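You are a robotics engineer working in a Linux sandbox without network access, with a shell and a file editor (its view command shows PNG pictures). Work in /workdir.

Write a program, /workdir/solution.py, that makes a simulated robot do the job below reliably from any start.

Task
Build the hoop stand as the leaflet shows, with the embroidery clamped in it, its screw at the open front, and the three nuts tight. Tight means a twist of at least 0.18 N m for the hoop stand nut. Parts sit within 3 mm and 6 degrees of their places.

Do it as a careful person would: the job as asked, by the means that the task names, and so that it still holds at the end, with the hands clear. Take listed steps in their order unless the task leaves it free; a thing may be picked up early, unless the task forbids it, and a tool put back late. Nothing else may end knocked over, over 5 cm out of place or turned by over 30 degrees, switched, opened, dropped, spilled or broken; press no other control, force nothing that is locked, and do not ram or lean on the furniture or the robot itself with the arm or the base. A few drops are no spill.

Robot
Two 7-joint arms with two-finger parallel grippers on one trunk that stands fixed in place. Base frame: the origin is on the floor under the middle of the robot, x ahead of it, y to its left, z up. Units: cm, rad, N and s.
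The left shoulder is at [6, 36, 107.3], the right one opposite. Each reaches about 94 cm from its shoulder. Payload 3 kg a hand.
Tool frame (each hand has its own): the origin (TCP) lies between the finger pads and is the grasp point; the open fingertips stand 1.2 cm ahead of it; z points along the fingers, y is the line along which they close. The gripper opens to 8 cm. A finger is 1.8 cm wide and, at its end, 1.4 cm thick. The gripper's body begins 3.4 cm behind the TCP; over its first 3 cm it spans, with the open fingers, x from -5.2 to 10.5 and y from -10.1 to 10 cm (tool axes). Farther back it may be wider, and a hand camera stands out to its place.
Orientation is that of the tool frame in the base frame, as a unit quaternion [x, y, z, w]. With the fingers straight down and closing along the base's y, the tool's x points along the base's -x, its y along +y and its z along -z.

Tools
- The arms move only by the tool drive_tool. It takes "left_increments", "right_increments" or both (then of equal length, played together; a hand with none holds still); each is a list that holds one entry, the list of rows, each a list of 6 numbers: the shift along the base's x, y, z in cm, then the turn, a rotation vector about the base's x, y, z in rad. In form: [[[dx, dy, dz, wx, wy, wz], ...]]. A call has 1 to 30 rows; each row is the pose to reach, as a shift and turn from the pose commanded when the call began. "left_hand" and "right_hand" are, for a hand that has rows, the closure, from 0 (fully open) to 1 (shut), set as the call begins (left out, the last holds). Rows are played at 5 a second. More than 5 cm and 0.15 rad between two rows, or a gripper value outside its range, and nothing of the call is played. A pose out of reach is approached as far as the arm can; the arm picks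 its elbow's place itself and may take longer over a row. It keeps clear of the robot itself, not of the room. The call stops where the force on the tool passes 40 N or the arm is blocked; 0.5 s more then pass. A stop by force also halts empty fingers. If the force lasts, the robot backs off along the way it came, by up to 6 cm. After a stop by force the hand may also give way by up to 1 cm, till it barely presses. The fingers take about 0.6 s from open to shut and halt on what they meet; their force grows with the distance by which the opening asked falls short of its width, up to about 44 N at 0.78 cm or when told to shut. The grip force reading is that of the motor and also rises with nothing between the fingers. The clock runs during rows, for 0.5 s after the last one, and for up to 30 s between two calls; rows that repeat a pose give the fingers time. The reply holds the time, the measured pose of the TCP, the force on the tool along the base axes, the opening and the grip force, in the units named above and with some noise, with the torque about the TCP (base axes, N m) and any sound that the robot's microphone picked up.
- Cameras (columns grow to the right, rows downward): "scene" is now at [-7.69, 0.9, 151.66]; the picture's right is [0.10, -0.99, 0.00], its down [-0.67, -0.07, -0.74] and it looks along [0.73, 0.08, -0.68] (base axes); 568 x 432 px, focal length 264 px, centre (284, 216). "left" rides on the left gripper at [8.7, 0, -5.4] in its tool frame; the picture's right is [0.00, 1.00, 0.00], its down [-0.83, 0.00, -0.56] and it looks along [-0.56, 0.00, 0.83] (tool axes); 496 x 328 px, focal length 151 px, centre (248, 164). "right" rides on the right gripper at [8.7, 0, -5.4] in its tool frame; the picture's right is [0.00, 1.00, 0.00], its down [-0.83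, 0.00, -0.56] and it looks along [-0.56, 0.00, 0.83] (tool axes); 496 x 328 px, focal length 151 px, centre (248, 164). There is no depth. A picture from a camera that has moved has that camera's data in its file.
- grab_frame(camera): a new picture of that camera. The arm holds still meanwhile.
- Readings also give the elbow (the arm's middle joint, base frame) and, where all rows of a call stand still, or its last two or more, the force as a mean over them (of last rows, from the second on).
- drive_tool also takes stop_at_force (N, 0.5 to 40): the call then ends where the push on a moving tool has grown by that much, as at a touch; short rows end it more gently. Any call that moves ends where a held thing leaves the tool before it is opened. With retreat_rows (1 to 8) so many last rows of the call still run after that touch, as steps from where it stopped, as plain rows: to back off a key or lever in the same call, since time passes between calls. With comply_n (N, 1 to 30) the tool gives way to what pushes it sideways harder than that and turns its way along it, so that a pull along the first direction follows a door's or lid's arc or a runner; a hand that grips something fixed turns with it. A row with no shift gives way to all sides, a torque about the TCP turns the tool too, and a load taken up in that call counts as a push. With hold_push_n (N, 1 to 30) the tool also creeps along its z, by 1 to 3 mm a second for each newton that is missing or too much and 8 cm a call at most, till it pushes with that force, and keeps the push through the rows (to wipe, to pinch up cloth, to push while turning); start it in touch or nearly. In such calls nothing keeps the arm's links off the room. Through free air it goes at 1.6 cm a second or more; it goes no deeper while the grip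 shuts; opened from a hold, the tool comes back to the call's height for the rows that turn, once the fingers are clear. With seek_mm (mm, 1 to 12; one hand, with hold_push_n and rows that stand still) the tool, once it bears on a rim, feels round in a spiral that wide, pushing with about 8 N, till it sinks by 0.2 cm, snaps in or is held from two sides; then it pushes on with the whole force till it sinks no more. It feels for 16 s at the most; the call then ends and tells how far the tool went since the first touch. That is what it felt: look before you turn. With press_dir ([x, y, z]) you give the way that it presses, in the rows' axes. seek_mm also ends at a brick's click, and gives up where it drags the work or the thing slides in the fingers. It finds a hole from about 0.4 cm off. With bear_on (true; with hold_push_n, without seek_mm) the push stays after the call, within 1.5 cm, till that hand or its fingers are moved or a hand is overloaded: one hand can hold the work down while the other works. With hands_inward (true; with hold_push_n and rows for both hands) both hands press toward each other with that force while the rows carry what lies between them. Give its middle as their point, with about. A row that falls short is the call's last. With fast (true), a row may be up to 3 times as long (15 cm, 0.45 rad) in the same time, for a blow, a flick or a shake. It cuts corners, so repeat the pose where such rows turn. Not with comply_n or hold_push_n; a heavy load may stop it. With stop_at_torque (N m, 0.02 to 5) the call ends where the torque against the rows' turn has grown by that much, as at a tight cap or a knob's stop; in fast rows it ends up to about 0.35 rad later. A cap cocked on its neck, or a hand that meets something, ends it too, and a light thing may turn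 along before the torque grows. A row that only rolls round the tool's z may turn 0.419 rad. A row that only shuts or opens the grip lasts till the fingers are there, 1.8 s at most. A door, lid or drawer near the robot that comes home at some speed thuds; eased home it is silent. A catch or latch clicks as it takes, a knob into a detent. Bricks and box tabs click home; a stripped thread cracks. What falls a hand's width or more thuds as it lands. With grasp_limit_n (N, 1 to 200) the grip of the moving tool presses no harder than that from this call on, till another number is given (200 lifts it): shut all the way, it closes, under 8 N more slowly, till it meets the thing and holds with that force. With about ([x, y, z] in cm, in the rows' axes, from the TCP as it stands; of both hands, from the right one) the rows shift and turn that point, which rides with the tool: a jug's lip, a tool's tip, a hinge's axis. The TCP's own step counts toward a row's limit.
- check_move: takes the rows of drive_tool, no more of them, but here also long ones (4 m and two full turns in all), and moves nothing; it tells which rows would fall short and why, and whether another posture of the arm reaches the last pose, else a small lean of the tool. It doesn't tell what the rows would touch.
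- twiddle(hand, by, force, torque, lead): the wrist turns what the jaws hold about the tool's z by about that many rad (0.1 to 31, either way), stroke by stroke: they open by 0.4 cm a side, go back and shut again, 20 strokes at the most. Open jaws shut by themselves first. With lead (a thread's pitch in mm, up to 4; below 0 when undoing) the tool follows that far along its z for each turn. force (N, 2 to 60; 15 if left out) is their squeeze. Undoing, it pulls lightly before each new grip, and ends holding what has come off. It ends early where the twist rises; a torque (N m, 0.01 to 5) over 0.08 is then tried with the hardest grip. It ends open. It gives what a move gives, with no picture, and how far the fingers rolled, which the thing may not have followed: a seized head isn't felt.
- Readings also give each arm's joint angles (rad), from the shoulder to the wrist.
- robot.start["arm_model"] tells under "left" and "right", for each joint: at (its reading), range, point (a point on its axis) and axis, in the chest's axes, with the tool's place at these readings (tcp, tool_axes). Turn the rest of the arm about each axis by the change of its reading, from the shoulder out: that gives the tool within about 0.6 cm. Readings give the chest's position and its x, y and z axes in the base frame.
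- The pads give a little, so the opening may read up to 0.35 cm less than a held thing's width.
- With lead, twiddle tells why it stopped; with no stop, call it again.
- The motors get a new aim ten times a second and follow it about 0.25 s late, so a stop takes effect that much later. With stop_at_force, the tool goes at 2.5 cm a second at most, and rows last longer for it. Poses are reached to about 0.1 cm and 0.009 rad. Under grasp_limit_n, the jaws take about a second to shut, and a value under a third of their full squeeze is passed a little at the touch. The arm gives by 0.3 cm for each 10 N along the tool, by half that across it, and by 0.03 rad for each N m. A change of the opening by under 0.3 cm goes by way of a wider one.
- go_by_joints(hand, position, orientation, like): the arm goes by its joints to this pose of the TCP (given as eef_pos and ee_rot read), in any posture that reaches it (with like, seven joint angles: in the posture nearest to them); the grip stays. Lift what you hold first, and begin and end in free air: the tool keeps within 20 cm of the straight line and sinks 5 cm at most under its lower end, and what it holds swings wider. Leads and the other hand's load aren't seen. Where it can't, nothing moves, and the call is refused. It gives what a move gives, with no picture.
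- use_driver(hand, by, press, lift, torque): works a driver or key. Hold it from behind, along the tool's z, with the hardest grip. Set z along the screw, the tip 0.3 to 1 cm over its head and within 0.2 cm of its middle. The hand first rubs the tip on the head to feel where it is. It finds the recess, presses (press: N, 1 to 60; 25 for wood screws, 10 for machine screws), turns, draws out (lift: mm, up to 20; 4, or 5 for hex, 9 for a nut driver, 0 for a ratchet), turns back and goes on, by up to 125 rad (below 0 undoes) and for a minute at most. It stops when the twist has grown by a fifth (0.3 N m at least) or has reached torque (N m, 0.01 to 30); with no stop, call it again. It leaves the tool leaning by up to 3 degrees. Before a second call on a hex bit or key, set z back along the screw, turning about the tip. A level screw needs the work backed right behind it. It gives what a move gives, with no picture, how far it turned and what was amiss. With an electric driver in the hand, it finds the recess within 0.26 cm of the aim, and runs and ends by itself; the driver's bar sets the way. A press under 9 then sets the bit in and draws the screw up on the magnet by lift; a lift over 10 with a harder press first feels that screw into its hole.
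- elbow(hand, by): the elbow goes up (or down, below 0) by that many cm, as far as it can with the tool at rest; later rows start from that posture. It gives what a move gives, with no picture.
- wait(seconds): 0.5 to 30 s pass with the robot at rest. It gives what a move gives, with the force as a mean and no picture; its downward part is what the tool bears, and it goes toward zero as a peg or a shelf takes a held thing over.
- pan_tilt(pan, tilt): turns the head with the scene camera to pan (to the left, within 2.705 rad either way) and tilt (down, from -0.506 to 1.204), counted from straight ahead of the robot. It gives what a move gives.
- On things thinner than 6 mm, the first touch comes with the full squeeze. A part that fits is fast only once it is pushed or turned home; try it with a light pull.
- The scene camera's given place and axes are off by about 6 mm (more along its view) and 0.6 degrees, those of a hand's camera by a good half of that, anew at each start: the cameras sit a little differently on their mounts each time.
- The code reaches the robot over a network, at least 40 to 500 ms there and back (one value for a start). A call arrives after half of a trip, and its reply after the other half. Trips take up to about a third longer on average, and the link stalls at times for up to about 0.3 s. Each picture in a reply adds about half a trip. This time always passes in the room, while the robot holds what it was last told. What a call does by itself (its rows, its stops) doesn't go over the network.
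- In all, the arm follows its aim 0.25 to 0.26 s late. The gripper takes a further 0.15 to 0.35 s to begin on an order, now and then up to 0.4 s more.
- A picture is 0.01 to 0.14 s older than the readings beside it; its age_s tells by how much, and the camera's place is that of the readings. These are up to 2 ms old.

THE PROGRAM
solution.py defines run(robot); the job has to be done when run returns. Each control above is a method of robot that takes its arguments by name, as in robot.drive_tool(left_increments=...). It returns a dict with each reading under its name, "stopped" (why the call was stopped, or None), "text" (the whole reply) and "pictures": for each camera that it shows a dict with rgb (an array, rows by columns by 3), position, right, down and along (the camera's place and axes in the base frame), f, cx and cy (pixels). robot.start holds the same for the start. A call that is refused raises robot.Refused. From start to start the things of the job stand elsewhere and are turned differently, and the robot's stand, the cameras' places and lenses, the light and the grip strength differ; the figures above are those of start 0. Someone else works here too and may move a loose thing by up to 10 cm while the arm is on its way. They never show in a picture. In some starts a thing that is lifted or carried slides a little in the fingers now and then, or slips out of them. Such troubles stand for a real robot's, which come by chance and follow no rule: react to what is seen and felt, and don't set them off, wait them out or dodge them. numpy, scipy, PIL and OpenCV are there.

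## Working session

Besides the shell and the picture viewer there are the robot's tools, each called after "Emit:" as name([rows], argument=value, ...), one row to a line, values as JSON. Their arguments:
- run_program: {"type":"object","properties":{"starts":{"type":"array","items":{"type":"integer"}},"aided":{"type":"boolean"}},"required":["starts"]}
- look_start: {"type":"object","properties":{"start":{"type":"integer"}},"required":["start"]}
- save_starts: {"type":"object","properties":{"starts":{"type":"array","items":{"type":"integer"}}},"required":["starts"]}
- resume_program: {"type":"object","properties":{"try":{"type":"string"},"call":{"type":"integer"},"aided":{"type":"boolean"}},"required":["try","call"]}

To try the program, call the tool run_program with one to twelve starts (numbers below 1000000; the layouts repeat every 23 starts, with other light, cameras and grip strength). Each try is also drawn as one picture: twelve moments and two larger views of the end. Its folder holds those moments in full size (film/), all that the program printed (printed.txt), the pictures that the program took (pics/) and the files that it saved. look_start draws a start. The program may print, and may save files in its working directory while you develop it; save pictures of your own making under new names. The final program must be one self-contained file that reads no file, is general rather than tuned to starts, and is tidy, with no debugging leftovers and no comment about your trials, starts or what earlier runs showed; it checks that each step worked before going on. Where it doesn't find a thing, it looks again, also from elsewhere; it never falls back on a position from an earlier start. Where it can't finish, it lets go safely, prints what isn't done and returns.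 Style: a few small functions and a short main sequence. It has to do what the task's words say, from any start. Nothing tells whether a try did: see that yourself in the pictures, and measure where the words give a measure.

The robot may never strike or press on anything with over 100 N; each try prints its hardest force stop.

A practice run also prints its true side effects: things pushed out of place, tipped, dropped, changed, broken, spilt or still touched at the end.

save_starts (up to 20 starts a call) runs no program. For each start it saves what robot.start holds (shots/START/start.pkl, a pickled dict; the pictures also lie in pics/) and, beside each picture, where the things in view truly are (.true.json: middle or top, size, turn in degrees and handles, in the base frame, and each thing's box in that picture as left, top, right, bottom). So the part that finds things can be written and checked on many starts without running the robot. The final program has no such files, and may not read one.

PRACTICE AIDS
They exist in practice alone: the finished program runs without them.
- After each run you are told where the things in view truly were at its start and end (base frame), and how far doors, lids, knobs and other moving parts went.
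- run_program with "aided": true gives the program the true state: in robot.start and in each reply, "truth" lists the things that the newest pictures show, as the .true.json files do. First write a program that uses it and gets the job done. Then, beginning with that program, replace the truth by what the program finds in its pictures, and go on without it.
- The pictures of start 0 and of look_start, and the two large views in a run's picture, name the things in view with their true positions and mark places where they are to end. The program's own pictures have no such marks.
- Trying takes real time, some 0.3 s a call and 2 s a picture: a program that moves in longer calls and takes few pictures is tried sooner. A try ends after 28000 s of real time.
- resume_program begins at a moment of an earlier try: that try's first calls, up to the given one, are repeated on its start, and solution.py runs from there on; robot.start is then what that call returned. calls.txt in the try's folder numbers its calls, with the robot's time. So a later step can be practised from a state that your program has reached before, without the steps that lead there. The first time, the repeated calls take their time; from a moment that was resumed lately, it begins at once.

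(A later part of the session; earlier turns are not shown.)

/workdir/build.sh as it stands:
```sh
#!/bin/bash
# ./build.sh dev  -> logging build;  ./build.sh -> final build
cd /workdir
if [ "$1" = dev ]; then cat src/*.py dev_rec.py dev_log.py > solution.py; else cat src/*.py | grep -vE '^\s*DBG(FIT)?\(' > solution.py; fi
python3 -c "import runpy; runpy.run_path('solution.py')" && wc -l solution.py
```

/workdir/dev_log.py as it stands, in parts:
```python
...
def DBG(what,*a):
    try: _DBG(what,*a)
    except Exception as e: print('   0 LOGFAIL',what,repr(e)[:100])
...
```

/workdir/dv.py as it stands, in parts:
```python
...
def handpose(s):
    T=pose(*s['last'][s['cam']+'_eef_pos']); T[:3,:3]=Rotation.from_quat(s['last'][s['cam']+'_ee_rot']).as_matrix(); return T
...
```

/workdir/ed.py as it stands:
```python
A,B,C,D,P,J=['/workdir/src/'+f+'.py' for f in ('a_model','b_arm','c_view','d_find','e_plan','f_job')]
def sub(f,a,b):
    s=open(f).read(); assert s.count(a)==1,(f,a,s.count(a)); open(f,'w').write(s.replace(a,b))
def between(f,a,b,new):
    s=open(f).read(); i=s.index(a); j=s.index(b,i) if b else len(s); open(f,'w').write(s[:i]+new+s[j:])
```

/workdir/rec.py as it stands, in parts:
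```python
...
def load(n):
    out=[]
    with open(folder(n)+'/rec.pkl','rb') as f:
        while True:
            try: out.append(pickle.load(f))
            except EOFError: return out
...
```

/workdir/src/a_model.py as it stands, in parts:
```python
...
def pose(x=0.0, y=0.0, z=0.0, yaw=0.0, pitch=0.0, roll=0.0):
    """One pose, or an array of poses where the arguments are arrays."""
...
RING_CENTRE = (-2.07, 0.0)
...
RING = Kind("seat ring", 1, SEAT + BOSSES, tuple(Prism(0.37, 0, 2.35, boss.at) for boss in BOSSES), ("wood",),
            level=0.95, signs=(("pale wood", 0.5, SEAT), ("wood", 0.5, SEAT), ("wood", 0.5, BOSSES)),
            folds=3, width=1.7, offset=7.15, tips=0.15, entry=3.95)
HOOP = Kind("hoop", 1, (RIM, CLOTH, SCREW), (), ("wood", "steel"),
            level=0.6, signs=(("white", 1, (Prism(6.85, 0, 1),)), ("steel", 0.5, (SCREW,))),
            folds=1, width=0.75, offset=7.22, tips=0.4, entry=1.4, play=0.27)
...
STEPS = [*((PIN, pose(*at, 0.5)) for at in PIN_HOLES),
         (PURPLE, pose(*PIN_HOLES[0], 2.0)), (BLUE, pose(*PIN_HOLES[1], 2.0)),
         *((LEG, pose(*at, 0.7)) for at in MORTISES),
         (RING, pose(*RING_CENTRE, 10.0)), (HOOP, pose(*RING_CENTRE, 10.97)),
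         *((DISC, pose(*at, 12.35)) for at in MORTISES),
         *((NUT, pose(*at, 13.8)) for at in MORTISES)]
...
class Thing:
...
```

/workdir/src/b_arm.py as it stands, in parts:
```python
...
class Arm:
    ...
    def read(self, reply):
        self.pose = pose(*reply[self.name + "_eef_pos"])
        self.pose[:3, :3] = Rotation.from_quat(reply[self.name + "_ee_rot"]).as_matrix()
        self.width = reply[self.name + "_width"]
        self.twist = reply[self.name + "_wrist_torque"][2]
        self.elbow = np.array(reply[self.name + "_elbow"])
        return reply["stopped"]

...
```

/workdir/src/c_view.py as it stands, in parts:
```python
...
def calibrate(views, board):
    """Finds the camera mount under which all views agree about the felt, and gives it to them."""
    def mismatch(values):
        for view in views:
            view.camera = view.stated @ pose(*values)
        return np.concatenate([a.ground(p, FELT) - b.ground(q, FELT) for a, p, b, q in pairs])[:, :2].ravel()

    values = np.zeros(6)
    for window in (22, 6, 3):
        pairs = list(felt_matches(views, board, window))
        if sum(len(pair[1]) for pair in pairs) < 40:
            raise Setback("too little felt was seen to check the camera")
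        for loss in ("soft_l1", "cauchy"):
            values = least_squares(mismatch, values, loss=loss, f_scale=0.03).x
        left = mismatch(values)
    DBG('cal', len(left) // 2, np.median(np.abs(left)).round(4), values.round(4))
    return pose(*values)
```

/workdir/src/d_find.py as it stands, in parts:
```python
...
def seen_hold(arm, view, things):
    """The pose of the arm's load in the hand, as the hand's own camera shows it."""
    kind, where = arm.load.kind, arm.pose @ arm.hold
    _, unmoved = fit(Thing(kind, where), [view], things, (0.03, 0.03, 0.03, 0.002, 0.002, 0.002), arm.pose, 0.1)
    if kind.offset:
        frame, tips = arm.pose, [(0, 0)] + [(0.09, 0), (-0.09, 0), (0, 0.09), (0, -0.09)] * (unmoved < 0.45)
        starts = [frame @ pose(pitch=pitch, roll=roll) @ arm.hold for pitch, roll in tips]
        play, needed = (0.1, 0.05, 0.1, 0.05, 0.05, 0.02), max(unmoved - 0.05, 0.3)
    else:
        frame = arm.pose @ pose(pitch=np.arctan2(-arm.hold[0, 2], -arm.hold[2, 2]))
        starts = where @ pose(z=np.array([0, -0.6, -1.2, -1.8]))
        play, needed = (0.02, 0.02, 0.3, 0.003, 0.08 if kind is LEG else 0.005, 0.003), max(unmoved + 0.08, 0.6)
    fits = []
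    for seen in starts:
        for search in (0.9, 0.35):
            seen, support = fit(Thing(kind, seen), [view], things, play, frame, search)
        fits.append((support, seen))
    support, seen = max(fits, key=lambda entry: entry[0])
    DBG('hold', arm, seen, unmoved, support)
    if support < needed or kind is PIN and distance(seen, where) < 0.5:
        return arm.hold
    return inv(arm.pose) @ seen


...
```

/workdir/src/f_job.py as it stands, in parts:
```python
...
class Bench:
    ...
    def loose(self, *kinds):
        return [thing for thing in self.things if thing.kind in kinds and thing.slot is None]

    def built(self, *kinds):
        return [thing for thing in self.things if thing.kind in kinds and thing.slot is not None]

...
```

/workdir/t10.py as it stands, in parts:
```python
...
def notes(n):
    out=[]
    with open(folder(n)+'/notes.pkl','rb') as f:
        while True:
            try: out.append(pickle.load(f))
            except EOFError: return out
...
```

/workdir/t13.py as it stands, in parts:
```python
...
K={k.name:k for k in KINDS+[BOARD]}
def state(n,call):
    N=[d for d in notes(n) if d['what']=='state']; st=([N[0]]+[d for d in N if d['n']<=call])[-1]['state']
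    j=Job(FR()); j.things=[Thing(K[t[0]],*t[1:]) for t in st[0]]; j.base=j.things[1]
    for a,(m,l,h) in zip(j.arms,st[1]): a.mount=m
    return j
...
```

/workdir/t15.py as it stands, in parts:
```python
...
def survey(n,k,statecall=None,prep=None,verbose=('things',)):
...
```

```bash
cd /workdir && for s in 138 139 140 141 142 143 144 145 147 149; do echo -n "$s "; grep -E 'placed hoop|down hoop' runs/034_start$s/log.txt | sed -E 's/.*(placed|down) hoop (seen )?(\[[^]]*\]).*/\1\3/' | tr '\n' ' '; echo; grep -E 'hold hoop' runs/034_start$s/log.txt | cut -c22-100; grep -A1 'step hoop' runs/034_start$s/log.txt | grep plan | cut -c17-130; done; grep -h '"name": "beaded' -A12 shots/*/pics/000_scene.true.json | head -20 | tr -d ' \n'; python3 - <<'E'
import json,glob
f=sorted(glob.glob('/workdir/shots/*/pics/*scene.true.json'))[0]
d=json.load(open(f)); d=d if isinstance(d,list) else d.get('things',d)
print([t for t in d if 'beaded' in t['name'] or 'ring' in t['name']])
E
```

```text
138 down[0.01 0.02 0.54] down[0.03 0.05 -0.05] placed[-0.04 0.03 -0.00] placed[-0.03 0.11 -0.00] 
hoop sup 0.40 -> 0.61 shift [-0.05 -0.00 -0.00] rot [-0.09 -0.45 2.61] old  new
hoop sup 0.60 -> 0.63 shift [-0.04 -0.01 0.12] rot [0.96 0.47 0.31] old  new 
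plan right [76.13 -18.77 76.61 1.06 0.00 0.00] [68.60 6.09 87.57 1.04 0.00 0.00] 1.96
139 down[0.08 -0.06 0.52] down[0.07 -0.04 -0.05] placed[0.06 0.03 -0.00] placed[-0.01 0.04 -0.00] 
hoop sup 0.29 -> 0.52 shift [-0.02 -0.02 -0.05] rot [0.30 -0.57 2.43] old  new 
hoop sup 0.55 -> 0.54 shift [-0.03 -0.02 0.03] rot [0.12 -0.00 0.08] old  new 
plan right [76.57 -28.93 76.61 1.05 0.00 0.00] [69.54 -0.86 87.56 1.02 0.00 0.00] 1.96
140 down[-0.06 -0.05 0.62] down[0.07 0.01 -0.09] placed[0.01 -0.02 -0.00] placed[0.02 0.07 0.00] 
hoop sup 0.45 -> 0.57 shift [-0.04 -0.05 -0.10] rot [-0.16 -0.23 2.49] old  new
hoop sup 0.59 -> 0.49 shift [0.01 -0.05 -0.06] rot [-0.11 0.12 0.53] old  new 
plan right [76.62 -19.02 76.61 1.05 0.00 0.00] [69.38 5.87 87.59 1.04 0.00 0.00] 1.96
141 down[0.01 0.01 0.47] down[0.03 0.03 -0.17] placed[-0.01 0.06 -0.01] placed[-0.04 0.10 -0.00] 
hoop sup 0.35 -> 0.53 shift [-0.00 -0.02 0.08] rot [0.79 0.38 2.63] old  new 
hoop sup 0.55 -> 0.55 shift [-0.00 -0.02 -0.00] rot [-0.24 -0.16 0.09] old  new
plan right [76.59 -28.93 76.61 1.05 0.00 0.00] [69.69 -0.85 87.57 1.01 0.00 0.00] 1.96
142 down[-0.05 -0.01 0.50] down[0.04 -0.02 -0.24] placed[0.10 -0.19 -0.00] placed[-0.04 -0.06 -0.00] 
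hoop sup 0.44 -> 0.65 shift [-0.03 0.02 0.11] rot [0.09 -0.59 -1.50] old  new 
hoop sup 0.62 -> 0.62 shift [-0.01 0.01 0.04] rot [0.82 0.50 0.32] old  new 
plan right [80.48 -17.18 76.62 0.28 0.00 0.00] [77.11 -4.68 87.59 3.39 0.00 0.00] 1.65
143 down[-0.01 0.07 0.50] down[-0.03 -0.05 -0.20] placed[-0.13 -0.06 -0.01] placed[-0.19 -0.19 -0.00] 
 hoop sup 0.39 -> 0.57 shift [-0.14 0.02 0.10] rot [-0.02 -0.41 2.01] old  new 
 hoop sup 0.61 -> 0.59 shift [0.02 -0.04 -0.02] rot [-0.05 -0.02 -0.08] old  ne
 plan right [76.55 -18.88 76.61 1.05 0.00 0.00] [69.03 5.97 87.58 1.04 0.00 0.00] 1.96
144 down[-0.01 0.01 0.47] down[0.09 0.03 -0.17] placed[0.03 -0.06 -0.00] placed[0.02 -0.07 -0.00] 
hoop sup 0.58 -> 0.53 shift [-0.05 0.04 0.14] rot [-0.92 0.38 -1.16] old  new 
hoop sup 0.58 -> 0.58 shift [-0.00 0.05 0.01] rot [-0.09 -0.01 -0.16] old  new 
plan right [77.85 -31.49 76.61 0.02 0.00 0.00] [75.22 -4.87 87.57 -0.01 0.00 0.00] 1.99
145 down[0.04 0.02 0.48] down[0.07 0.05 -0.23] placed[0.04 0.05 0.00] 
hoop sup 0.44 -> 0.47 shift [-0.09 0.08 0.19] rot [0.92 0.18 0.42] old  new 
hoop sup 0.47 -> 0.44 shift [-0.03 0.05 0.06] rot [0.89 0.68 0.26] old  new 
plan right [76.59 -29.03 76.62 1.06 0.00 0.00] [68.92 -5.69 87.58 0.90 0.00 0.00] 1.96
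147 down[0.04 -0.06 0.47] down[0.11 -0.00 -0.18] placed[0.03 0.05 -0.01] placed[-0.06 0.04 -0.00] 
hoop sup 0.47 -> 0.58 shift [-0.00 -0.02 0.10] rot [0.44 0.22 2.32] old  new 
hoop sup 0.58 -> 0.62 shift [-0.06 -0.04 0.03] rot [0.05 -0.10 0.27] old  new 
plan right [77.43 -21.82 76.61 1.06 0.00 0.00] [69.66 1.38 87.57 1.01 0.00 0.00] 1.96
149 down[-0.00 -0.01 0.58] down[-0.02 0.00 0.02] placed[0.02 -0.16 -0.00] placed[0.12 -0.07 0.00] 
hoop sup 0.45 -> 0.59 shift [-0.01 -0.01 -0.02] rot [-0.73 -0.87 -0.24] old  ne
hoop sup 0.62 -> 0.62 shift [0.00 -0.01 0.06] rot [0.02 -0.18 0.19] old  new 
plan right [82.86 -24.74 76.73 0.01 -0.15 0.00] [75.37 -2.54 87.69 -0.01 -0.15 0.00] 1.93
{"time_s":0.0,"things":[{"name":"hoopstandbase","centre":[83.2,2.8,76.0],"size":[22.0,17.8,2.0],"yaw":-90.0,"tilt":0,"foot_top_z":[75.0,77.0],"box":[272,187,324,218]},{"name":"walnutleg","centre":[64.8,36.2,81.6],"size":[2.0,2.0,13.3],"yaw":-90.0,"tilt":0,"foot_top_z":[75.0,88.3],"box":[207,202,217,227]},{"name":"walnutleg","centre":[64.8,31.2,81.6],"size":[2.0,2.0,13.3],"yaw":-90.0,"tilt":0,"foot_top_z":[75.0,88.3],"box":[220,209,229,228]},{"name":"walnutleg","centre":[64.9,26.2,81.6],"size":[2.0,2.0,13.3],"yaw":-90.0,"tilt":0,"foot_top_z":[75.0,88.3],"box":[233,204,241,229]},{"name":"hoopseatring","centre":[80.3,36.1,76.2],"size":[17.3,17.7,2.3],"yaw":80.0,"tilt":0,"foot_top_z":[75.0,77.3],"box":[207,194,247,216]},{"name":"beadedembroideryhoop","centre":[81.8,-22.2,75.7],"size":[15.2,16.4,1.4],"yaw":-90.0,"tilt":0,"foot_top_z":[75.0,76.4],"box":[338,195,374,222]},{"name":"walnutclampdisc","centre":[64.9,19.5,76.0],"size":[3.6,3.6,0.9],"yaw":-90.0,"tilt":0,"foot_top_z":[75.6,76.5],"box":[250,225,259,232]},{"name":"walnutclampdisc","centre":[64.9,12.9,76.0],"size":[3.6,3.6,0.9],"yaw":-90.0,"tilt":0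,"foot_top_z":[75.6,76.5],"box":[267,226,276,233]},{"name":"walnutclampdisc","centre":[65.0,6.3,76.0],"size":[3.6,3.6,0.9],"yaw":-90.0,"tilt":0,"foot_top_z":[75.6,76.5],"box":[283,227,292,235]},{"name":"brassspoolpin","centre":[65.1,-16.5,78.1],"size":[0.6,0.6,6.2],"yaw":-90.0,"tilt":0,"foot_top_z":[75.0,81.2]},{"name":"purplenylonreel","centre":[62.9,-25.9,76.9],"size":[2.8,2.7,3.8],"yaw":176.0,"tilt":0,"foot_top_z":[75.0,78.8],"box":[367,233,376,245]},{"name":"brassspoolpin","centre":[65.1,-20.5,78.1],"size":[0.6,0.6,6.2],"yaw":-90.0,"tilt":0,"foot_top_z":[75.0,81.2]},{"name":"bluenylonreel","centre":[69.0,-19.5,76.9],"size":[2.8,2.7,3.8],"yaw":101.0,"tilt":0,"foot_top_z":[75.0,78.8],"box":[349,221,358,232]},{"name":"hoopstandnut","centre":[65.0,-0.1,75.7],"size":[2.6,2.6,1.4],"yaw":-90.0,"tilt":0,"foot_top_z":[75.0,76.4],"box":[301,229,307,235]},{"name":"hoopstandnut","centre":[65.0,-5.7,75.7],"size":[2.6,2.6,1.4],"yaw":-90.0,"tilt":0,"foot_top_z":[75.0,76.4],"box":[315,230,322,236]},{"name":"hoopstandnut","centre":[63.2,-13.2,75.7],"size":[2.6,2.6,1.4],"yaw":-124.0,"tilt":0,"foot_top_z":[75.0,76.4],"box":[334,235,341,241]}]}--{"time_s":0.0,"things":[{"name":"hoopstandbase","centre":[83.7,-7.5,76.0],"size":[22.0,17.8,2.0],"yaw":-90.0,"tilt":0,"foot_top_z":[75.0,77.0],"box":[262,190,311,219]},{"name":"walnutleg","centre":[65.5,26.0,81.6],"size":[2.0,2.0,13.3],"yaw":-90.0,"tilt":0,"foot_top_z":[75.0,88.3],"box":[201,214,211,238]},{"name":"walnutleg","centre":[65.5,21.0,81.6],"size":[2.0,2.0,13.3],"yaw":-90.0,"tilt":0,"foot_top_z":[75.0,88.3],"box":[214,214,223,237]},{"name":"walnutleg","centre":[65.5,16.0,81.6],"size":[2.0,2.0,13.3],"yaw":-90.0,"tilt":0,"foot_top_z":[75.0,88.3],"box":[227,213,235,236]},{"name":"hoopseatring","centre":[81.5,18.0,77.0],"size":[17.3,17.7,2.3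],"yaw":-90.0,"tilt":0,"foot_top_z":[75.8,78.1],"box":[210,195,250,224]},{"name":"beadedembroideryhoop","centre":[82.2,-32.5,75.7],"size":[15.2,16.4,1.4],"yaw":-90.0,"tilt":0,"foot_top_z":[75.0,76.4],"box":[322,192,355,216]},{"name":"walnutclampdisc","centre":[65.5,9.3,76.0],"size":[3.6,3.6,0.9],"yaw":-90.0,"tilt":0,"foot_top_z":[75.6,76.5],"box":[245,230,253,238]},{"name":"walnutclampdisc","centre":[65.5,2.7,76.0],"size":[3.6,3.6,0.9],"yaw":-90.0,"tilt":0,"foot_top_z":[75.6,76.5],"box":[261,229,269,237]},{"name":"walnutclampdisc","centre":[65.5,-3.9,76.0],"size":[3.6,3.6,0.9],"yaw":-90.0,"tilt":0,"foot_top_z":[75.6,76.5],"box":[276,228,285,236]},{"name":"brassspoolpin","centre":[65.5,-26.7,78.1],"size":[0.6,0.6,6.2],"yaw":-90.0,"tilt":0,"foot_top_z":[75.0,81.2]},{"name":"purplenylonreel","centre":[69.5,-35.9,76.9],"size":[2.8,2.7,3.8],"yaw":-114.0,"tilt":0,"foot_top_z":[75.0,78.8],"box":[349,214,357,225]},{"name":"brassspoolpin","centre":[65.5,-30.7,78.1],"size":[0.6,0.6,6.2],"yaw":-90.0,"tilt":0,"foot_top_z":[75.0,81.2]},{"name":"bluenylonreel","centre":[70.9,-18.2,76.9],"size":[2.8,2.7,3.8],"yaw":29.0,"tilt":0,"foot_top_z":[75.0,78.8],"box":[309,214,316,225]},{"name":"hoopstandnut","centre":[65.5,-10.3,75.7],"size":[2.6,2.6,1.4],"yaw":-90.0,"tilt":0,"foot_top_z":[75.0,76.4]},{"name":"hoopstandnut","centre":[65.5,-15.9,75.7],"size":[2.6,2.6,1.4],"yaw":-90.0,"tilt":0,"foot_top_z":[75.0,76.4]},{"name":"hoopstandnut","centre":[65.5,-21.5,75.7],"size":[2.6,2.6,1.4],"yaw":-90.0,"tilt":0,"foot_top_z":[75.0,76.4],"box":[319,227,325,233]}]}--{"time_s":0.0,"things":[{"name":"hoopstandbase","centre":[83.7,-2.5,76.0],"size":[22.0,17.8,2.0],"yaw":-90.0,"tilt":0,"foot_top_z":[75.0,77.0],"box":[238,232,288,263]},{"name":"walnutleg","centre":[65.5,31.0,81.6],"size":[2.0,2.0,13.3],"yaw":-90.0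,"tilt":0,"foot_top_z":[75.0,88.3],"box":[170,261,182,286]},{"name":"walnutleg","centre":[65.5,26.0,81.6],"size":[2.0,2.0,13.3],"yaw":-90.0,"tilt":0,"foot_top_z":[75.0,88.3],"box":[185,259,195,284]},{"name":"walnutleg","centre":[65.5,21.0,81.6],"size":[2.0,2.0,13.3],"yaw":-90.0,"tilt":0,"foot_top_z":[75.0,88.3],"box":[198,258,208,283]},{"name":"hoopseatring","centre":[80.2,31.6,76.5],"size":[17.3,17.7,2.3],"yaw":-93.0,"tilt":3,"foot_top_z":[74.7,78.2],"box":[159,243,203,275]},{"name":"beadedembroideryhoop","centre":[82.2,-27.5,75.7],"size":[15.2,16.4,1.4],"yaw":-90.0,"tilt":0,"foot_top_z":[75.0,76.4],"box":[299,233,332,257]},{"name":"walnutclampdisc","centre":[65.5,14.3,76.0],"size":[3.6,3.6,0.9],"yaw":-90.0,"tilt":0,"foot_top_z":[75.6,76.5],"box":[218,276,227,284]},{"name":"walnutclampdisc","centre":[65.5,7.7,76.0],"size":[3.6,3.6,0.9],"yaw":-90.0,"tilt":0,"foot_top_z":[75.6,76.5],"box":[235,274,244,282]},{"name":"walnutclampdisc","centre":[65.5,1.1,76.0],"size":[3.6,3.6,0.9],"yaw":-90.0,"tilt":0,"foot_top_z":[75.6,76.5],"box":[251,272,260,280]},{"name":"brassspoolpin","centre":[65.5,-21.7,78.1],"size":[0.6,0.6,6.2],"yaw":-90.0,"tilt":0,"foot_top_z":[75.0,81.2]},{"name":"purplenylonreel","centre":[82.2,-39.7,76.9],"size":[2.8,2.7,3.8],"yaw":47.0,"tilt":0,"foot_top_z":[75.0,78.8],"box":[337,235,344,245]},{"name":"brassspoolpin","centre":[65.5,-25.7,78.1],"size":[0.6,0.6,6.2],"yaw":-90.0,"tilt":0,"foot_top_z":[75.0,81.2]},{"name":"bluenylonreel","centre":[57.5,-18.4,75.9],"size":[2.8,2.7,3.8],"yaw":-85.0,"tilt":0,"foot_top_z":[74.0,77.8],"box":[304,281,311,293]},{"name":"hoopstandnut","centre":[65.5,-5.3,75.7],"size":[2.6,2.6,1.4],"yaw":-90.0,"tilt":0,"foot_top_z":[75.0,76.4],"box":[268,272,275,278]},{"name":"hoopstandnut","centre":[65.5,-10.9,75.7],"size":[2.6,2.6,1.4],"yaw":-90.0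,"tilt":0,"foot_top_z":[75.0,76.4],"box":[282,271,289,277]},{"name":"hoopstandnut","centre":[63.7,-15.5,75.7],"size":[2.6,2.6,1.4],"yaw":-4.0,"tilt":0,"foot_top_z":[75.0,76.4],"box":[294,273,300,279]}]}--{"time_s":0.0,"things":[{"name":"hoopstandbase","centre":[83.7,7.5,76.0],"size":[22.0,17.8,2.0],"yaw":-90.0,"tilt":0,"foot_top_z":[75.0,77.0],"box":[236,184,294,215]},{"name":"walnutleg","centre":[65.5,41.0,81.6],"size":[2.0,2.0,13.3],"yaw":-90.0,"tilt":0,"foot_top_z":[75.0,88.3],"box":[159,204,173,232]},{"name":"walnutleg","centre":[65.5,36.0,81.6],"size":[2.0,2.0,13.3],"yaw":-90.0,"tilt":0,"foot_top_z":[75.0,88.3],"box":[175,204,187,232]},{"name":"walnutleg","centre":[65.5,31.0,81.6],"size":[2.0,2.0,13.3],"yaw":-90.0,"tilt":0,"foot_top_z":[75.0,88.3],"box":[189,204,201,232]},{"name":"hoopseatring","centre":[77.7,37.7,77.0],"size":[17.3,17.7,2.3],"yaw":3.0,"tilt":0,"foot_top_z":[75.8,78.2],"box":[163,190,211,223]},{"name":"beadedembroideryhoop","centre":[82.2,-17.5,75.7],"size":[15.2,16.4,1.4],"yaw":-90.0,"tilt":0,"foot_top_z":[75.0,76.4],"box":[309,188,348,217]},{"name":"walnutclampdisc","centre":[65.5,24.3,76.0],"size":[3.6,3.6,0.9],"yaw":-90.0,"tilt":0,"foot_top_z":[75.6,76.5],"box":[211,227,222,235]},{"name":"walnutclampdisc","centre":[65.5,17.7,76.0],"size":[3.6,3.6,0.9],"yaw":-90.0,"tilt":0,"foot_top_z":[75.6,76.5],"box":[230,227,240,235]},{"name":"walnutclampdisc","centre":[65.5,11.1,76.0],"size":[3.6,3.6,0.9],"yaw":-90.0,"tilt":0,"foot_top_z":[75.6,76.5],"box":[248,227,258,235]},{"name":"brassspoolpin","centre":[65.5,-11.7,78.1],"size":[0.6,0.6,6.2],"yaw":-90.0,"tilt":0,"foot_top_z":[75.0,81.2]},{"name":"purplenylonreel","centre":[70.9,-33.6,75.9],"size":[2.8,2.7,3.8],"yaw":156.0,"tilt":0,"foot_top_z":[74.0,77.8],"box":[371,215,380,227]},{"name":"brassspoolpin","centre":[65.5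,-15.7,78.1],"size":[0.6,0.6,6.2],"yaw":-90.0,"tilt":0,"foot_top_z":[75.0,81.2]},{"name":"bluenylonreel","centre":[69.7,-3.5,76.9],"size":[2.8,2.7,3.8],"yaw":103.0,"tilt":0,"foot_top_z":[75.0,78.8],"box":[290,215,298,228]},{"name":"hoopstandnut","centre":[65.5,4.7,75.7],"size":[2.6,2.6,1.4],"yaw":-90.0,"tilt":0,"foot_top_z":[75.0,76.4],"box":[268,228,275,235]},{"name":"hoopstandnut","centre":[65.5,-0.9,75.7],"size":[2.6,2.6,1.4],"yaw":-90.0,"tilt":0,"foot_top_z":[75.0,76.4],"box":[283,228,291,235]},{"name":"hoopstandnut","centre":[65.5,-6.5,75.7],"size":[2.6,2.6,1.4],"yaw":-90.0,"tilt":0,"foot_top_z":[75.0,76.4],"box":[299,228,306,235]}]}--{"time_s":0.0,"things":[{"name":"hoopstandbase","centre":[79.4,15.4,76.0],"size":[22.0,17.8,2.0],"yaw":80.0,"tilt":0,"foot_top_z":[75.0,77.0],"box":[232,191,289,225]},{"name":"walnutleg","centre":[65.5,46.0,81.6],"size":[2.0,2.0,13.3],"yaw":-90.0,"tilt":0,"foot_top_z":[75.0,88.3],"box":[176,203,187,227]},{"name":"walnutleg","centre":[65.5,41.0,81.6],"size":[2.0,2.0,13.3],"yaw":-90.0,"tilt":0,"foot_top_z":[75.0,88.3],"box":[189,203,199,227]},{"name":"walnutleg","centre":[65.5,36.0,81.6],"size":[2.0,2.0,13.3],"yaw":-90.0,"tilt":0,"foot_top_z":[75.0,88.3],"box":[201,204,211,228]},{"name":"hoopseatring","centre":[79.9,46.0,76.5],"size":[17.3,17.7,2.3],"yaw":25.0,"tilt":3,"foot_top_z":[74.8,78.2],"box":[174,188,215,215]},{"name":"beadedembroideryhoop","centre":[81.6,-10.8,75.7],"size":[15.2,16.4,1.4],"yaw":-98.0,"tilt":0,"foot_top_z":[75.0,76.4],"box":[302,195,336,220]},{"name":"walnutclampdisc","centre":[65.5,29.3,76.0],"size":[3.6,3.6,0.9],"yaw":-90.0,"tilt":0,"foot_top_z":[75.6,76.5],"box":[219,224,228,231]},{"name":"walnutclampdisc","centre":[65.5,22.7,76.0],"size":[3.6,3.6,0.9],"yaw":-90.0,"tilt":0,"foot_top_z":[75.6,76.5],"box":[235,224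,244,232]},{"name":"walnutclampdisc","centre":[65.5,16.1,76.0],"size":[3.6,3.6,0.9],"yaw":-90.0,"tilt":0,"foot_top_z":[75.6,76.5],"box":[251,225,260,232]},{"name":"brassspoolpin","centre":[65.5,-6.7,78.1],"size":[0.6,0.6,6.2],"yaw":-90.0,"tilt":0,"foot_top_z":[75.0,81.2]},{"name":"purplenylonreel","centre":[64.6,-18.5,76.9],"size":[2.8,2.7,3.8],"yaw":129.0,"tilt":0,"foot_top_z":[75.0,78.8],"box":[336,227,344,239]},{"name":"brassspoolpin","centre":[65.5,-10.7,78.1],"size":[0.6,0.6,6.2],"yaw":-90.0,"tilt":0,"foot_top_z":[75.0,81.2]},{"name":"bluenylonreel","centre":[76.9,-29.9,75.3],"size":[2.8,2.7,3.8],"yaw":9.0,"tilt":90,"foot_top_z":[74.0,76.7],"box":[357,213,368,220]},{"name":"hoopstandnut","centre":[65.5,9.7,75.7],"size":[2.6,2.6,1.4],"yaw":-90.0,"tilt":0,"foot_top_z":[75.0,76.4],"box":[268,227,274,233]},{"name":"hoopstandnut","centre":[65.5,4.1,75.7],"size":[2.6,2.6,1.4],"yaw":-90.0,"tilt":0,"foot_top_z":[75.0,76.4],"box":[281,227,288,233]},{"name":"hoopstandnut","centre":[65.5,-1.5,75.7],"size":[2.6,2.6,1.4],"yaw":-90.0,"tilt":0,"foot_top_z":[75.0,76.4],"box":[295,228,301,234]}]}--{"time_s":0.0,"things":[{"name":"hoopstandbase","centre":[83.7,7.5,76.0],"size":[22.0,17.8,2.0],"yaw":-90.0,"tilt":0,"foot_top_z":[75.0,77.0],"box":[280,180,329,211]},{"name":"walnutleg","centre":[65.5,41.0,81.6],"size":[2.0,2.0,13.3],"yaw":-90.0,"tilt":0,"foot_top_z":[75.0,88.3],"box":[221,190,229,213]},{"name":"walnutleg","centre":[65.5,36.0,81.6],"size":[2.0,2.0,13.3],"yaw":-90.0,"tilt":0,"foot_top_z":[75.0,88.3],"box":[232,191,240,214]},{"name":"walnutleg","centre":[65.5,31.0,81.6],"size":[2.0,2.0,13.3],"yaw":-90.0,"tilt":0,"foot_top_z":[75.0,88.3],"box":[243,193,251,215]},{"name":"hoopseatring","centre":[79.3,43.2,76.2],"size":[17.3,17.7,2.3],"yaw":-5.0,"tilt":0,"foot_top_z":[75.0,77.3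],"box":[215,181,250,205]},{"name":"beadedembroideryhoop","centre":[82.2,-17.5,75.7],"size":[15.2,16.4,1.4],"yaw":-90.0,"tilt":0,"foot_top_z":[75.0,76.4],"box":[341,191,374,216]},{"name":"walnutclampdisc","centre":[65.5,24.3,76.0],"size":[3.6,3.6,0.9],"yaw":-90.0,"tilt":0,"foot_top_z":[75.6,76.5],"box":[258,213,267,219]},{"name":"walnutclampdisc","centre":[65.5,17.7,76.0],"size":[3.6,3.6,0.9],"yaw":-90.0,"tilt":0,"foot_top_z":[75.6,76.5],"box":[273,215,281,221]},{"name":"walnutclampdisc","centre":[65.5,11.1,76.0],"size":[3.6,3.6,0.9],"yaw":-90.0,"tilt":0,"foot_top_z":[75.6,76.5],"box":[288,216,296,223]},{"name":"brassspoolpin","centre":[65.5,-11.7,78.1],"size":[0.6,0.6,6.2],"yaw":-90.0,"tilt":0,"foot_top_z":[75.0,81.2]},{"name":"purplenylonreel","centre":[70.3,-10.4,76.9],"size":[2.8,2.7,3.8],"yaw":20.0,"tilt":0,"foot_top_z":[75.0,78.8],"box":[338,212,346,222]},{"name":"brassspoolpin","centre":[65.5,-15.7,78.1],"size":[0.6,0.6,6.2],"yaw":-90.0,"tilt":0,"foot_top_z":[75.0,81.2]},{"name":"bluenylonreel","centre":[80.5,-6.8,76.9],"size":[2.8,2.7,3.8],"yaw":126.0,"tilt":0,"foot_top_z":[75.0,78.8],"box":[331,196,338,206]},{"name":"hoopstandnut","centre":[65.5,4.7,75.7],"size":[2.6,2.6,1.4],"yaw":-90.0,"tilt":0,"foot_top_z":[75.0,76.4]},{"name":"hoopstandnut","centre":[65.5,-0.9,75.7],"size":[2.6,2.6,1.4],"yaw":-90.0,"tilt":0,"foot_top_z":[75.0,76.4]},{"name":"hoopstandnut","centre":[65.5,-6.5,75.7],"size":[2.6,2.6,1.4],"yaw":-90.0,"tilt":0,"foot_top_z":[75.0,76.4]}]}--{"time_s":0.0,"things":[{"name":"hoopstandbase","centre":[88.7,-7.5,76.0],"size":[22.0,17.8,2.0],"yaw":-90.0,"tilt":0,"foot_top_z":[75.0,77.0],"box":[263,195,312,222]},{"name":"walnutleg","centre":[70.5,26.0,81.6],"size":[2.0,2.0,13.3],"yaw":-90.0,"tilt":0,"foot_top_z":[75.0,88.3],"box":[202,215,212,239]},{"name":"walnutleg","centre":[70.5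,21.0,81.6],"size":[2.0,2.0,13.3],"yaw":-90.0,"tilt":0,"foot_top_z":[75.0,88.3],"box":[215,214,224,238]},{"name":"walnutleg","centre":[70.5,16.0,81.6],"size":[2.0,2.0,13.3],"yaw":-90.0,"tilt":0,"foot_top_z":[75.0,88.3],"box":[228,214,236,238]},{"name":"hoopseatring","centre":[84.1,22.2,77.0],"size":[17.3,17.7,2.3],"yaw":-94.0,"tilt":5,"foot_top_z":[74.9,79.1],"box":[200,202,240,230]},{"name":"beadedembroideryhoop","centre":[87.2,-32.5,75.7],"size":[15.2,16.4,1.4],"yaw":-90.0,"tilt":0,"foot_top_z":[75.0,76.4],"box":[323,197,355,221]},{"name":"walnutclampdisc","centre":[70.5,9.3,76.0],"size":[3.6,3.6,0.9],"yaw":-90.0,"tilt":0,"foot_top_z":[75.6,76.5],"box":[245,233,254,240]},{"name":"walnutclampdisc","centre":[70.5,2.7,76.0],"size":[3.6,3.6,0.9],"yaw":-90.0,"tilt":0,"foot_top_z":[75.6,76.5],"box":[261,232,269,239]},{"name":"walnutclampdisc","centre":[70.5,-3.9,76.0],"size":[3.6,3.6,0.9],"yaw":-90.0,"tilt":0,"foot_top_z":[75.6,76.5],"box":[276,231,285,239]},{"name":"brassspoolpin","centre":[70.5,-26.7,78.1],"size":[0.6,0.6,6.2],"yaw":-90.0,"tilt":0,"foot_top_z":[75.0,81.2]},{"name":"purplenylonreel","centre":[77.1,-11.2,76.9],"size":[2.8,2.7,3.8],"yaw":82.0,"tilt":0,"foot_top_z":[75.0,78.8],"box":[293,217,300,228]},{"name":"brassspoolpin","centre":[70.5,-30.7,78.1],"size":[0.6,0.6,6.2],"yaw":-90.0,"tilt":0,"foot_top_z":[75.0,81.2]},{"name":"bluenylonreel","centre":[65.8,-36.6,76.9],"size":[2.8,2.7,3.8],"yaw":52.0,"tilt":0,"foot_top_z":[75.0,78.8],"box":[356,233,365,244]},{"name":"hoopstandnut","centre":[70.5,-10.3,75.7],"size":[2.6,2.6,1.4],"yaw":-90.0,"tilt":0,"foot_top_z":[75.0,76.4]},{"name":"hoopstandnut","centre":[70.5,-15.9,75.7],"size":[2.6,2.6,1.4],"yaw":-90.0,"tilt":0,"foot_top_z":[75.0,76.4],"box":[306,231,312,237]},{"name":"hoopstandnut","centre":[70.5,-21.5,75.7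],"size":[2.6,2.6,1.4],"yaw":-90.0,"tilt":0,"foot_top_z":[75.0,76.4],"box":[319,231,325,237]}]}--{"time_s":0.0,"things":[{"name":"hoopstandbase","centre":[88.1,12.5,76.0],"size":[22.0,17.8,2.0],"yaw":-89.0,"tilt":0,"foot_top_z":[75.0,77.0],"box":[265,188,311,215]},{"name":"walnutleg","centre":[69.5,45.9,81.6],"size":[2.0,2.0,13.3],"yaw":-89.0,"tilt":0,"foot_top_z":[75.0,88.3],"box":[209,197,217,219]},{"name":"walnutleg","centre":[69.6,40.9,81.6],"size":[2.0,2.0,13.3],"yaw":-89.0,"tilt":0,"foot_top_z":[75.0,88.3],"box":[219,198,227,220]},{"name":"walnutleg","centre":[69.6,35.9,81.6],"size":[2.0,2.0,13.3],"yaw":-89.0,"tilt":0,"foot_top_z":[75.0,88.3],"box":[230,199,238,221]},{"name":"hoopseatring","centre":[83.1,50.4,76.3],"size":[17.3,17.7,2.3],"yaw":-85.0,"tilt":8,"foot_top_z":[73.9,78.7],"box":[196,188,231,212]},{"name":"beadedembroideryhoop","centre":[86.8,-12.5,75.7],"size":[15.2,16.4,1.4],"yaw":-89.0,"tilt":0,"foot_top_z":[75.0,76.4],"box":[322,196,352,218]},{"name":"walnutclampdisc","centre":[69.7,29.2,76.0],"size":[3.6,3.6,0.9],"yaw":-89.0,"tilt":0,"foot_top_z":[75.6,76.5],"box":[245,218,253,224]},{"name":"walnutclampdisc","centre":[69.8,22.6,76.0],"size":[3.6,3.6,0.9],"yaw":-89.0,"tilt":0,"foot_top_z":[75.6,76.5],"box":[259,219,266,226]},{"name":"walnutclampdisc","centre":[69.8,16.0,76.0],"size":[3.6,3.6,0.9],"yaw":-89.0,"tilt":0,"foot_top_z":[75.6,76.5],"box":[272,221,280,227]},{"name":"brassspoolpin","centre":[70.1,-6.8,78.1],"size":[0.6,0.6,6.2],"yaw":-89.0,"tilt":0,"foot_top_z":[75.0,81.2]},{"name":"purplenylonreel","centre":[65.8,-24.1,76.9],"size":[2.8,2.7,3.8],"yaw":-156.0,"tilt":0,"foot_top_z":[75.0,78.8],"box":[361,233,369,244]},{"name":"brassspoolpin","centre":[70.1,-10.8,78.1],"size":[0.6,0.6,6.2],"yaw":-89.0,"tilt":0,"foot_top_z":[75.0,81.2]},{"name":"bluenylonreel","centre":[70.8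,-30.1,75.9],"size":[2.8,2.7,3.8],"yaw":-73.0,"tilt":0,"foot_top_z":[74.0,77.8],"box":[373,228,381,238]},{"name":"hoopstandnut","centre":[69.9,9.6,75.7],"size":[2.6,2.6,1.4],"yaw":-89.0,"tilt":0,"foot_top_z":[75.0,76.4]},{"name":"hoopstandnut","centre":[70.0,4.0,75.7],"size":[2.6,2.6,1.4],"yaw":-89.0,"tilt":0,"foot_top_z":[75.0,76.4]},{"name":"hoopstandnut","centre":[70.0,-1.6,75.7],"size":[2.6,2.6,1.4],"yaw":-89.0,"tilt":0,"foot_top_z":[75.0,76.4]}]}--{"time_s":0.0,"things":[{"name":"hoopstandbase","centre":[83.7,2.5,76.0],"size":[22.0,17.8,2.0],"yaw":-90.0,"tilt":0,"foot_top_z":[75.0,77.0],"box":[262,184,313,214]},{"name":"walnutleg","centre":[65.5,36.0,81.6],"size":[2.0,2.0,13.3],"yaw":-90.0,"tilt":0,"foot_top_z":[75.0,88.3],"box":[198,200,208,225]},{"name":"walnutleg","centre":[65.5,31.0,81.6],"size":[2.0,2.0,13.3],"yaw":-90.0,"tilt":0,"foot_top_z":[75.0,88.3],"box":[210,201,220,225]},{"name":"walnutleg","centre":[65.5,26.0,81.6],"size":[2.0,2.0,13.3],"yaw":-90.0,"tilt":0,"foot_top_z":[75.0,88.3],"box":[223,201,232,226]},{"name":"hoopseatring","centre":[76.9,37.2,76.2],"size":[17.3,17.7,2.3],"yaw":-90.0,"tilt":0,"foot_top_z":[75.0,77.3],"box":[185,191,228,221]},{"name":"beadedembroideryhoop","centre":[82.2,-22.5,75.7],"size":[15.2,16.4,1.4],"yaw":-90.0,"tilt":0,"foot_top_z":[75.0,76.4],"box":[326,191,361,216]},{"name":"walnutclampdisc","centre":[65.5,19.3,76.0],"size":[3.6,3.6,0.9],"yaw":-90.0,"tilt":0,"foot_top_z":[75.6,76.5],"box":[241,221,250,229]},{"name":"walnutclampdisc","centre":[65.5,12.7,76.0],"size":[3.6,3.6,0.9],"yaw":-90.0,"tilt":0,"foot_top_z":[75.6,76.5],"box":[257,222,266,229]},{"name":"walnutclampdisc","centre":[65.5,6.1,76.0],"size":[3.6,3.6,0.9],"yaw":-90.0,"tilt":0,"foot_top_z":[75.6,76.5],"box":[273,223,282,230]},{"name":"brassspoolpin","centre":[65.5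,-16.7,78.1],"size":[0.6,0.6,6.2],"yaw":-90.0,"tilt":0,"foot_top_z":[75.0,81.2]},{"name":"purplenylonreel","centre":[63.1,-24.2,76.9],"size":[2.8,2.7,3.8],"yaw":-107.0,"tilt":0,"foot_top_z":[75.0,78.8],"box":[349,227,358,238]},{"name":"brassspoolpin","centre":[65.5,-20.7,78.1],"size":[0.6,0.6,6.2],"yaw":-90.0,"tilt":0,"foot_top_z":[75.0,81.2]},{"name":"bluenylonreel","centre":[60.3,-39.9,75.3],"size":[2.8,2.7,3.8],"yaw":171.0,"tilt":90,"foot_top_z":[73.4,77.2],"box":[389,238,401,246]},{"name":"hoopstandnut","centre":[65.5,-0.3,75.7],"size":[2.6,2.6,1.4],"yaw":-90.0,"tilt":0,"foot_top_z":[75.0,76.4],"box":[290,224,296,230]},{"name":"hoopstandnut","centre":[65.1,-4.4,75.7],"size":[2.6,2.6,1.4],"yaw":-168.0,"tilt":0,"foot_top_z":[75.0,76.4],"box":[300,225,307,231]},{"name":"hoopstandnut","centre":[65.5,-11.5,75.7],"size":[2.6,2.6,1.4],"yaw":-90.0,"tilt":0,"foot_top_z":[75.0,76.4],"box":[317,225,324,231]}]}--{"time_s":0.0,"things":[{"name":"hoopstandbase","centre":[83.7,2.5,76.0],"size":[22.0,17.8,2.0],"yaw":-90.0,"tilt":0,"foot_top_z":[75.0,77.0],"box":[256,188,301,213]},{"name":"walnutleg","centre":[65.5,36.0,81.6],"size":[2.0,2.0,13.3],"yaw":-90.0,"tilt":0,"foot_top_z":[75.0,88.3],"box":[197,204,207,226]},{"name":"walnutleg","centre":[65.5,31.0,81.6],"size":[2.0,2.0,13.3],"yaw":-90.0,"tilt":0,"foot_top_z":[75.0,88.3],"box":[209,204,218,226]},{"name":"walnutleg","centre":[65.5,26.0,81.6],"size":[2.0,2.0,13.3],"yaw":-90.0,"tilt":0,"foot_top_z":[75.0,88.3],"box":[220,205,229,226]},{"name":"hoopseatring","centre":[80.4,30.9,76.7],"size":[17.3,17.7,2.3],"yaw":165.0,"tilt":3,"foot_top_z":[74.9,78.5],"box":[202,191,239,215]},{"name":"beadedembroideryhoop","centre":[82.2,-22.5,75.7],"size":[15.2,16.4,1.4],"yaw":-90.0,"tilt":0,"foot_top_z":[75.0,76.4],"box":[313,192,344,214]},{"name":"walnutclampdisc","centre":[65.5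,19.3,76.0],"size":[3.6,3.6,0.9],"yaw":-90.0,"tilt":0,"foot_top_z":[75.6,76.5],"box":[237,222,245,229]},{"name":"walnutclampdisc","centre":[65.5,12.7,76.0],"size":[3.6,3.6,0.9],"yaw":-90.0,"tilt":0,"foot_top_z":[75.6,76.5],"box":[252,222,260,229]},{"name":"walnutclampdisc","centre":[65.5,6.1,76.0],"size":[3.6,3.6,0.9],"yaw":-90.0,"tilt":0,"foot_top_z":[75.6,76.5],"box":[266,222,274,229]},{"name":"brassspoolpin","centre":[65.5,-16.7,78.1],"size":[0.6,0.6,6.2],"yaw":-90.0,"tilt":0,"foot_top_z":[75.0,81.2]},{"name":"purplenylonreel","centre":[60.5,-19.8,76.9],"size":[2.8,2.7,3.8],"yaw":158.0,"tilt":0,"foot_top_z":[75.0,78.8],"box":[325,228,333,238]},{"name":"brassspoolpin","centre":[65.5,-20.7,78.1],"size":[0.6,0.6,6.2],"yaw":-90.0,"tilt":0,"foot_top_z":[75.0,81.2]},{"name":"bluenylonreel","centre":[69.7,-19.3,76.9],"size":[2.8,2.7,3.8],"yaw":59.0,"tilt":0,"foot_top_z":[75.0,78.8],"box":[322,213,329,223]},{"name":"hoopstandnut","centre":[65.5,-0.3,75.7],"size":[2.6,2.6,1.4],"yaw":-90.0,"tilt":0,"foot_top_z":[75.0,76.4]},{"name":"hoopstandnut","centre":[65.5,-5.9,75.7],"size":[2.6,2.6,1.4],"yaw":-90.0,"tilt":0,"foot_top_z":[75.0,76.4]},{"name":"hoopstandnut","centre":[64.3,-13.3,75.7],"size":[2.6,2.6,1.4],"yaw":145.0,"tilt":0,"foot_top_z":[75.0,76.4]}]}--[{'name': 'hoop seat ring', 'centre': [80.3, 36.1, 76.2], 'size': [17.3, 17.7, 2.3], 'yaw': 80.0, 'tilt': 0, 'foot_top_z': [75.0, 77.3], 'box': [207, 194, 247, 216]}, {'name': 'beaded embroidery hoop', 'centre': [81.8, -22.2, 75.7], 'size': [15.2, 16.4, 1.4], 'yaw': -90.0, 'tilt': 0, 'foot_top_z': [75.0, 76.4], 'box': [338, 195, 374, 222]}]
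```

```bash
cd /workdir && cat > e.py <<'E'
from ed import *
sub(D,'''        frame, tips = arm.pose, [(0, 0)] + [(0.09, 0), (-0.09, 0), (0, 0.09), (0, -0.09)] * (unmoved < 0.45)
        starts = [frame @ pose(pitch=pitch, roll=roll) @ arm.hold for pitch, roll in tips]
''','''        frame, turns = arm.pose, np.diag([0.04, 0.09, 0.09])[:3 if unmoved < 0.45 else 1]
        starts = [frame @ pose(0, 0, 0, *turn) @ arm.hold for turn in (np.zeros(3), *turns, *-turns)]
''')
sub(C,'''    def mismatch(values):
        for view in views:
            view.camera = view.stated @ pose(*values)
        return''','''    def remount(values):
        for view in views:
            view.camera = view.stated @ pose(*values)

    def mismatch(values):
        remount(values)
        return''')
sub(C,'''        left = mismatch(values)
    DBG('cal', len(left) // 2, np.median(np.abs(left)).round(4), values.round(4))
''','''        remount(values)
''')
E
python3 e.py && ./build.sh dev && cat > t33.py <<'E'
from t13 import *
for s in (145,139,141,144,149,143):
    n=f'34:{s}'; S=load(n)
    for d in notes(n):
        if d['what']=='hold' and d['kind'] in('hoop','seat ring'):
            p=S[d['k']]; j=state(n,p['n']); a=j.arms[p['cam']=='right']; a.pose=handpose(p); a.hold=d['hold']; a.load=Thing(K[d['kind']],np.eye(4))
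            o=[]; dv.DBG=lambda w,*x:o.append(x)
            h=seen_hold(a,view(j,p),[t for t in j.things if t.kind.name!=d['kind']])
            print(s,d['kind'][:4],'%.2f %.2f'%o[0][2:],np.degrees(Rotation.from_matrix((a.pose@h@inv(a.pose@a.hold))[:3,:3]).as_rotvec()).round(1),end=' | ')
    print()
E
OMP_NUM_THREADS=1 python3 t33.py; awk 'length>120{print FILENAME": "FNR}' src/*.py; sed -n 1,22p src/a_model.py; python3 -m pyflakes --version
```

```text
1668 solution.py
145 seat 0.43 0.47 [-0.2  0.3  0.8] | 145 seat 0.45 0.53 [-0.1 -0.1 -0.1] | 145 hoop 0.44 0.56 [-0.7 -0.4 -2.6] | 145 hoop 0.47 0.61 [ 0.2  0.1 -2.3] | 
139 seat 0.30 0.49 [ 0.4 -0.3 -1.1] | 139 seat 0.53 0.54 [ 0.2 -0.1  0.1] | 139 hoop 0.29 0.52 [ 0.3 -0.6 -2.4] | 139 hoop 0.55 0.55 [-0.   0.1  0. ] | 
141 seat 0.35 0.50 [ 0.   0.  -1.5] | 141 seat 0.51 0.52 [ 0.1 -0.   0.3] | 141 hoop 0.35 0.53 [-0.7 -0.5 -2.7] | 141 hoop 0.55 0.55 [ 0.3  0.1 -0.1] | 
144 seat 0.44 0.47 [ 0.1  0.6 -0.2] | 144 seat 0.46 0.47 [ 0.  -0.1  0.1] | 144 hoop 0.58 0.53 [0.9 0.4 1.2] | 144 hoop 0.58 0.59 [ 0.1 -0.   0.2] | 
149 seat 0.54 0.55 [-0.1 -0.1  0.3] | 149 seat 0.54 0.55 [0.  0.1 0.1] | 149 hoop 0.45 0.61 [ 0.8 -0.9 -0. ] | 149 hoop 0.62 0.64 [-0.1 -0.2 -0.1] | 
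143 seat 0.26 0.54 [ 0.3 -0.4 -3.1] | 143 seat 0.55 0.55 [-0.2  0.1  0.2] | 143 hoop 0.39 0.57 [ 0.4 -0.2 -2. ] | 143 hoop 0.61 0.59 [0.  0.  0.1] | 
"""Builds the hoop stand in the leaflet's order: pins, reels, legs, seat ring, hoop, discs, nuts.

Lengths are in cm and angles in rad. A pose is a 4 x 4 matrix in the robot's base frame.
"""
import contextlib
import functools
import itertools
from dataclasses import dataclass, replace

import cv2
import numpy as np
from numpy.linalg import inv, norm
from scipy.optimize import least_squares
from scipy.spatial.transform import Rotation

TABLE, FELT, PEG = 74.0, 75.0, 75.6    # heights that parts rest at
UP = np.array([0.0, 0.0, 1.0])


class Setback(Exception):
    """A step went wrong in a way that a new look and another try may mend."""
python3.13: No module named pyflakes
```

```bash
cd /workdir && cat > t34.py <<'E'
from t15 import *
def at_goal(j):
    for p in j.loose(HOOP): p.pose=j.base.pose@pose(*RING_CENTRE,10.97)
def unring(j):
    for p in j.built(RING): p.slot=None
C=[]
for f in sorted(glob.glob('runs/0[23]*_start*/log.txt'))[::-1]:
    if int(f[6:8])<28: continue
    L=open(f).read().split('\n')
    for a,b in zip(L,L[1:]):
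        if ' things ' in a and 'step hoop [-2' in b: C.append((f[6:8]+':'+f.split('start')[1].split('/')[0],int(a.split()[2][1:]))); break
del STEPS[:4]
for n,k in [c for c in C if c[0]!='34:145'][int(sys.argv[1]):8:2]:
    try:
        j=survey(n,k,None,at_goal,verbose=()); print([p.pose[:3,3] for p in j.loose(HOOP)])
        j=survey(n,k,None,unring,verbose=())
    except Exception as e: print(n,repr(e)[:80])
E
export OMP_NUM_THREADS=1; (timeout 100 python3 t34.py 0 > /tmp/a0.txt 2>&1 & timeout 100 python3 t34.py 1 > /tmp/a1.txt 2>&1; wait); cat /tmp/a0.txt /tmp/a1.txt | cut -c1-120
```

```text
32:127 time 8.3 open ['hoop', 'disc'] 17
[array([ 82.29, -10.75,  75.01])]
32:127 time 8.9 open ['hoop', 'disc'] 17
29:35 time 8.0 open ['hoop', 'disc'] 17
[array([ 74.37, -15.11,  75.02])]
29:35 time 10.8 open ['hoop', 'disc'] 17
29:44 time 0.8 open [] 17
[]
29:44 time 11.4 open ['seat ring'] 16
29:24 time 7.7 open ['hoop', 'disc'] 17
[array([ 82.59, -32.54,  75.01])]
29:24 time 8.6 open ['hoop', 'disc'] 17
```

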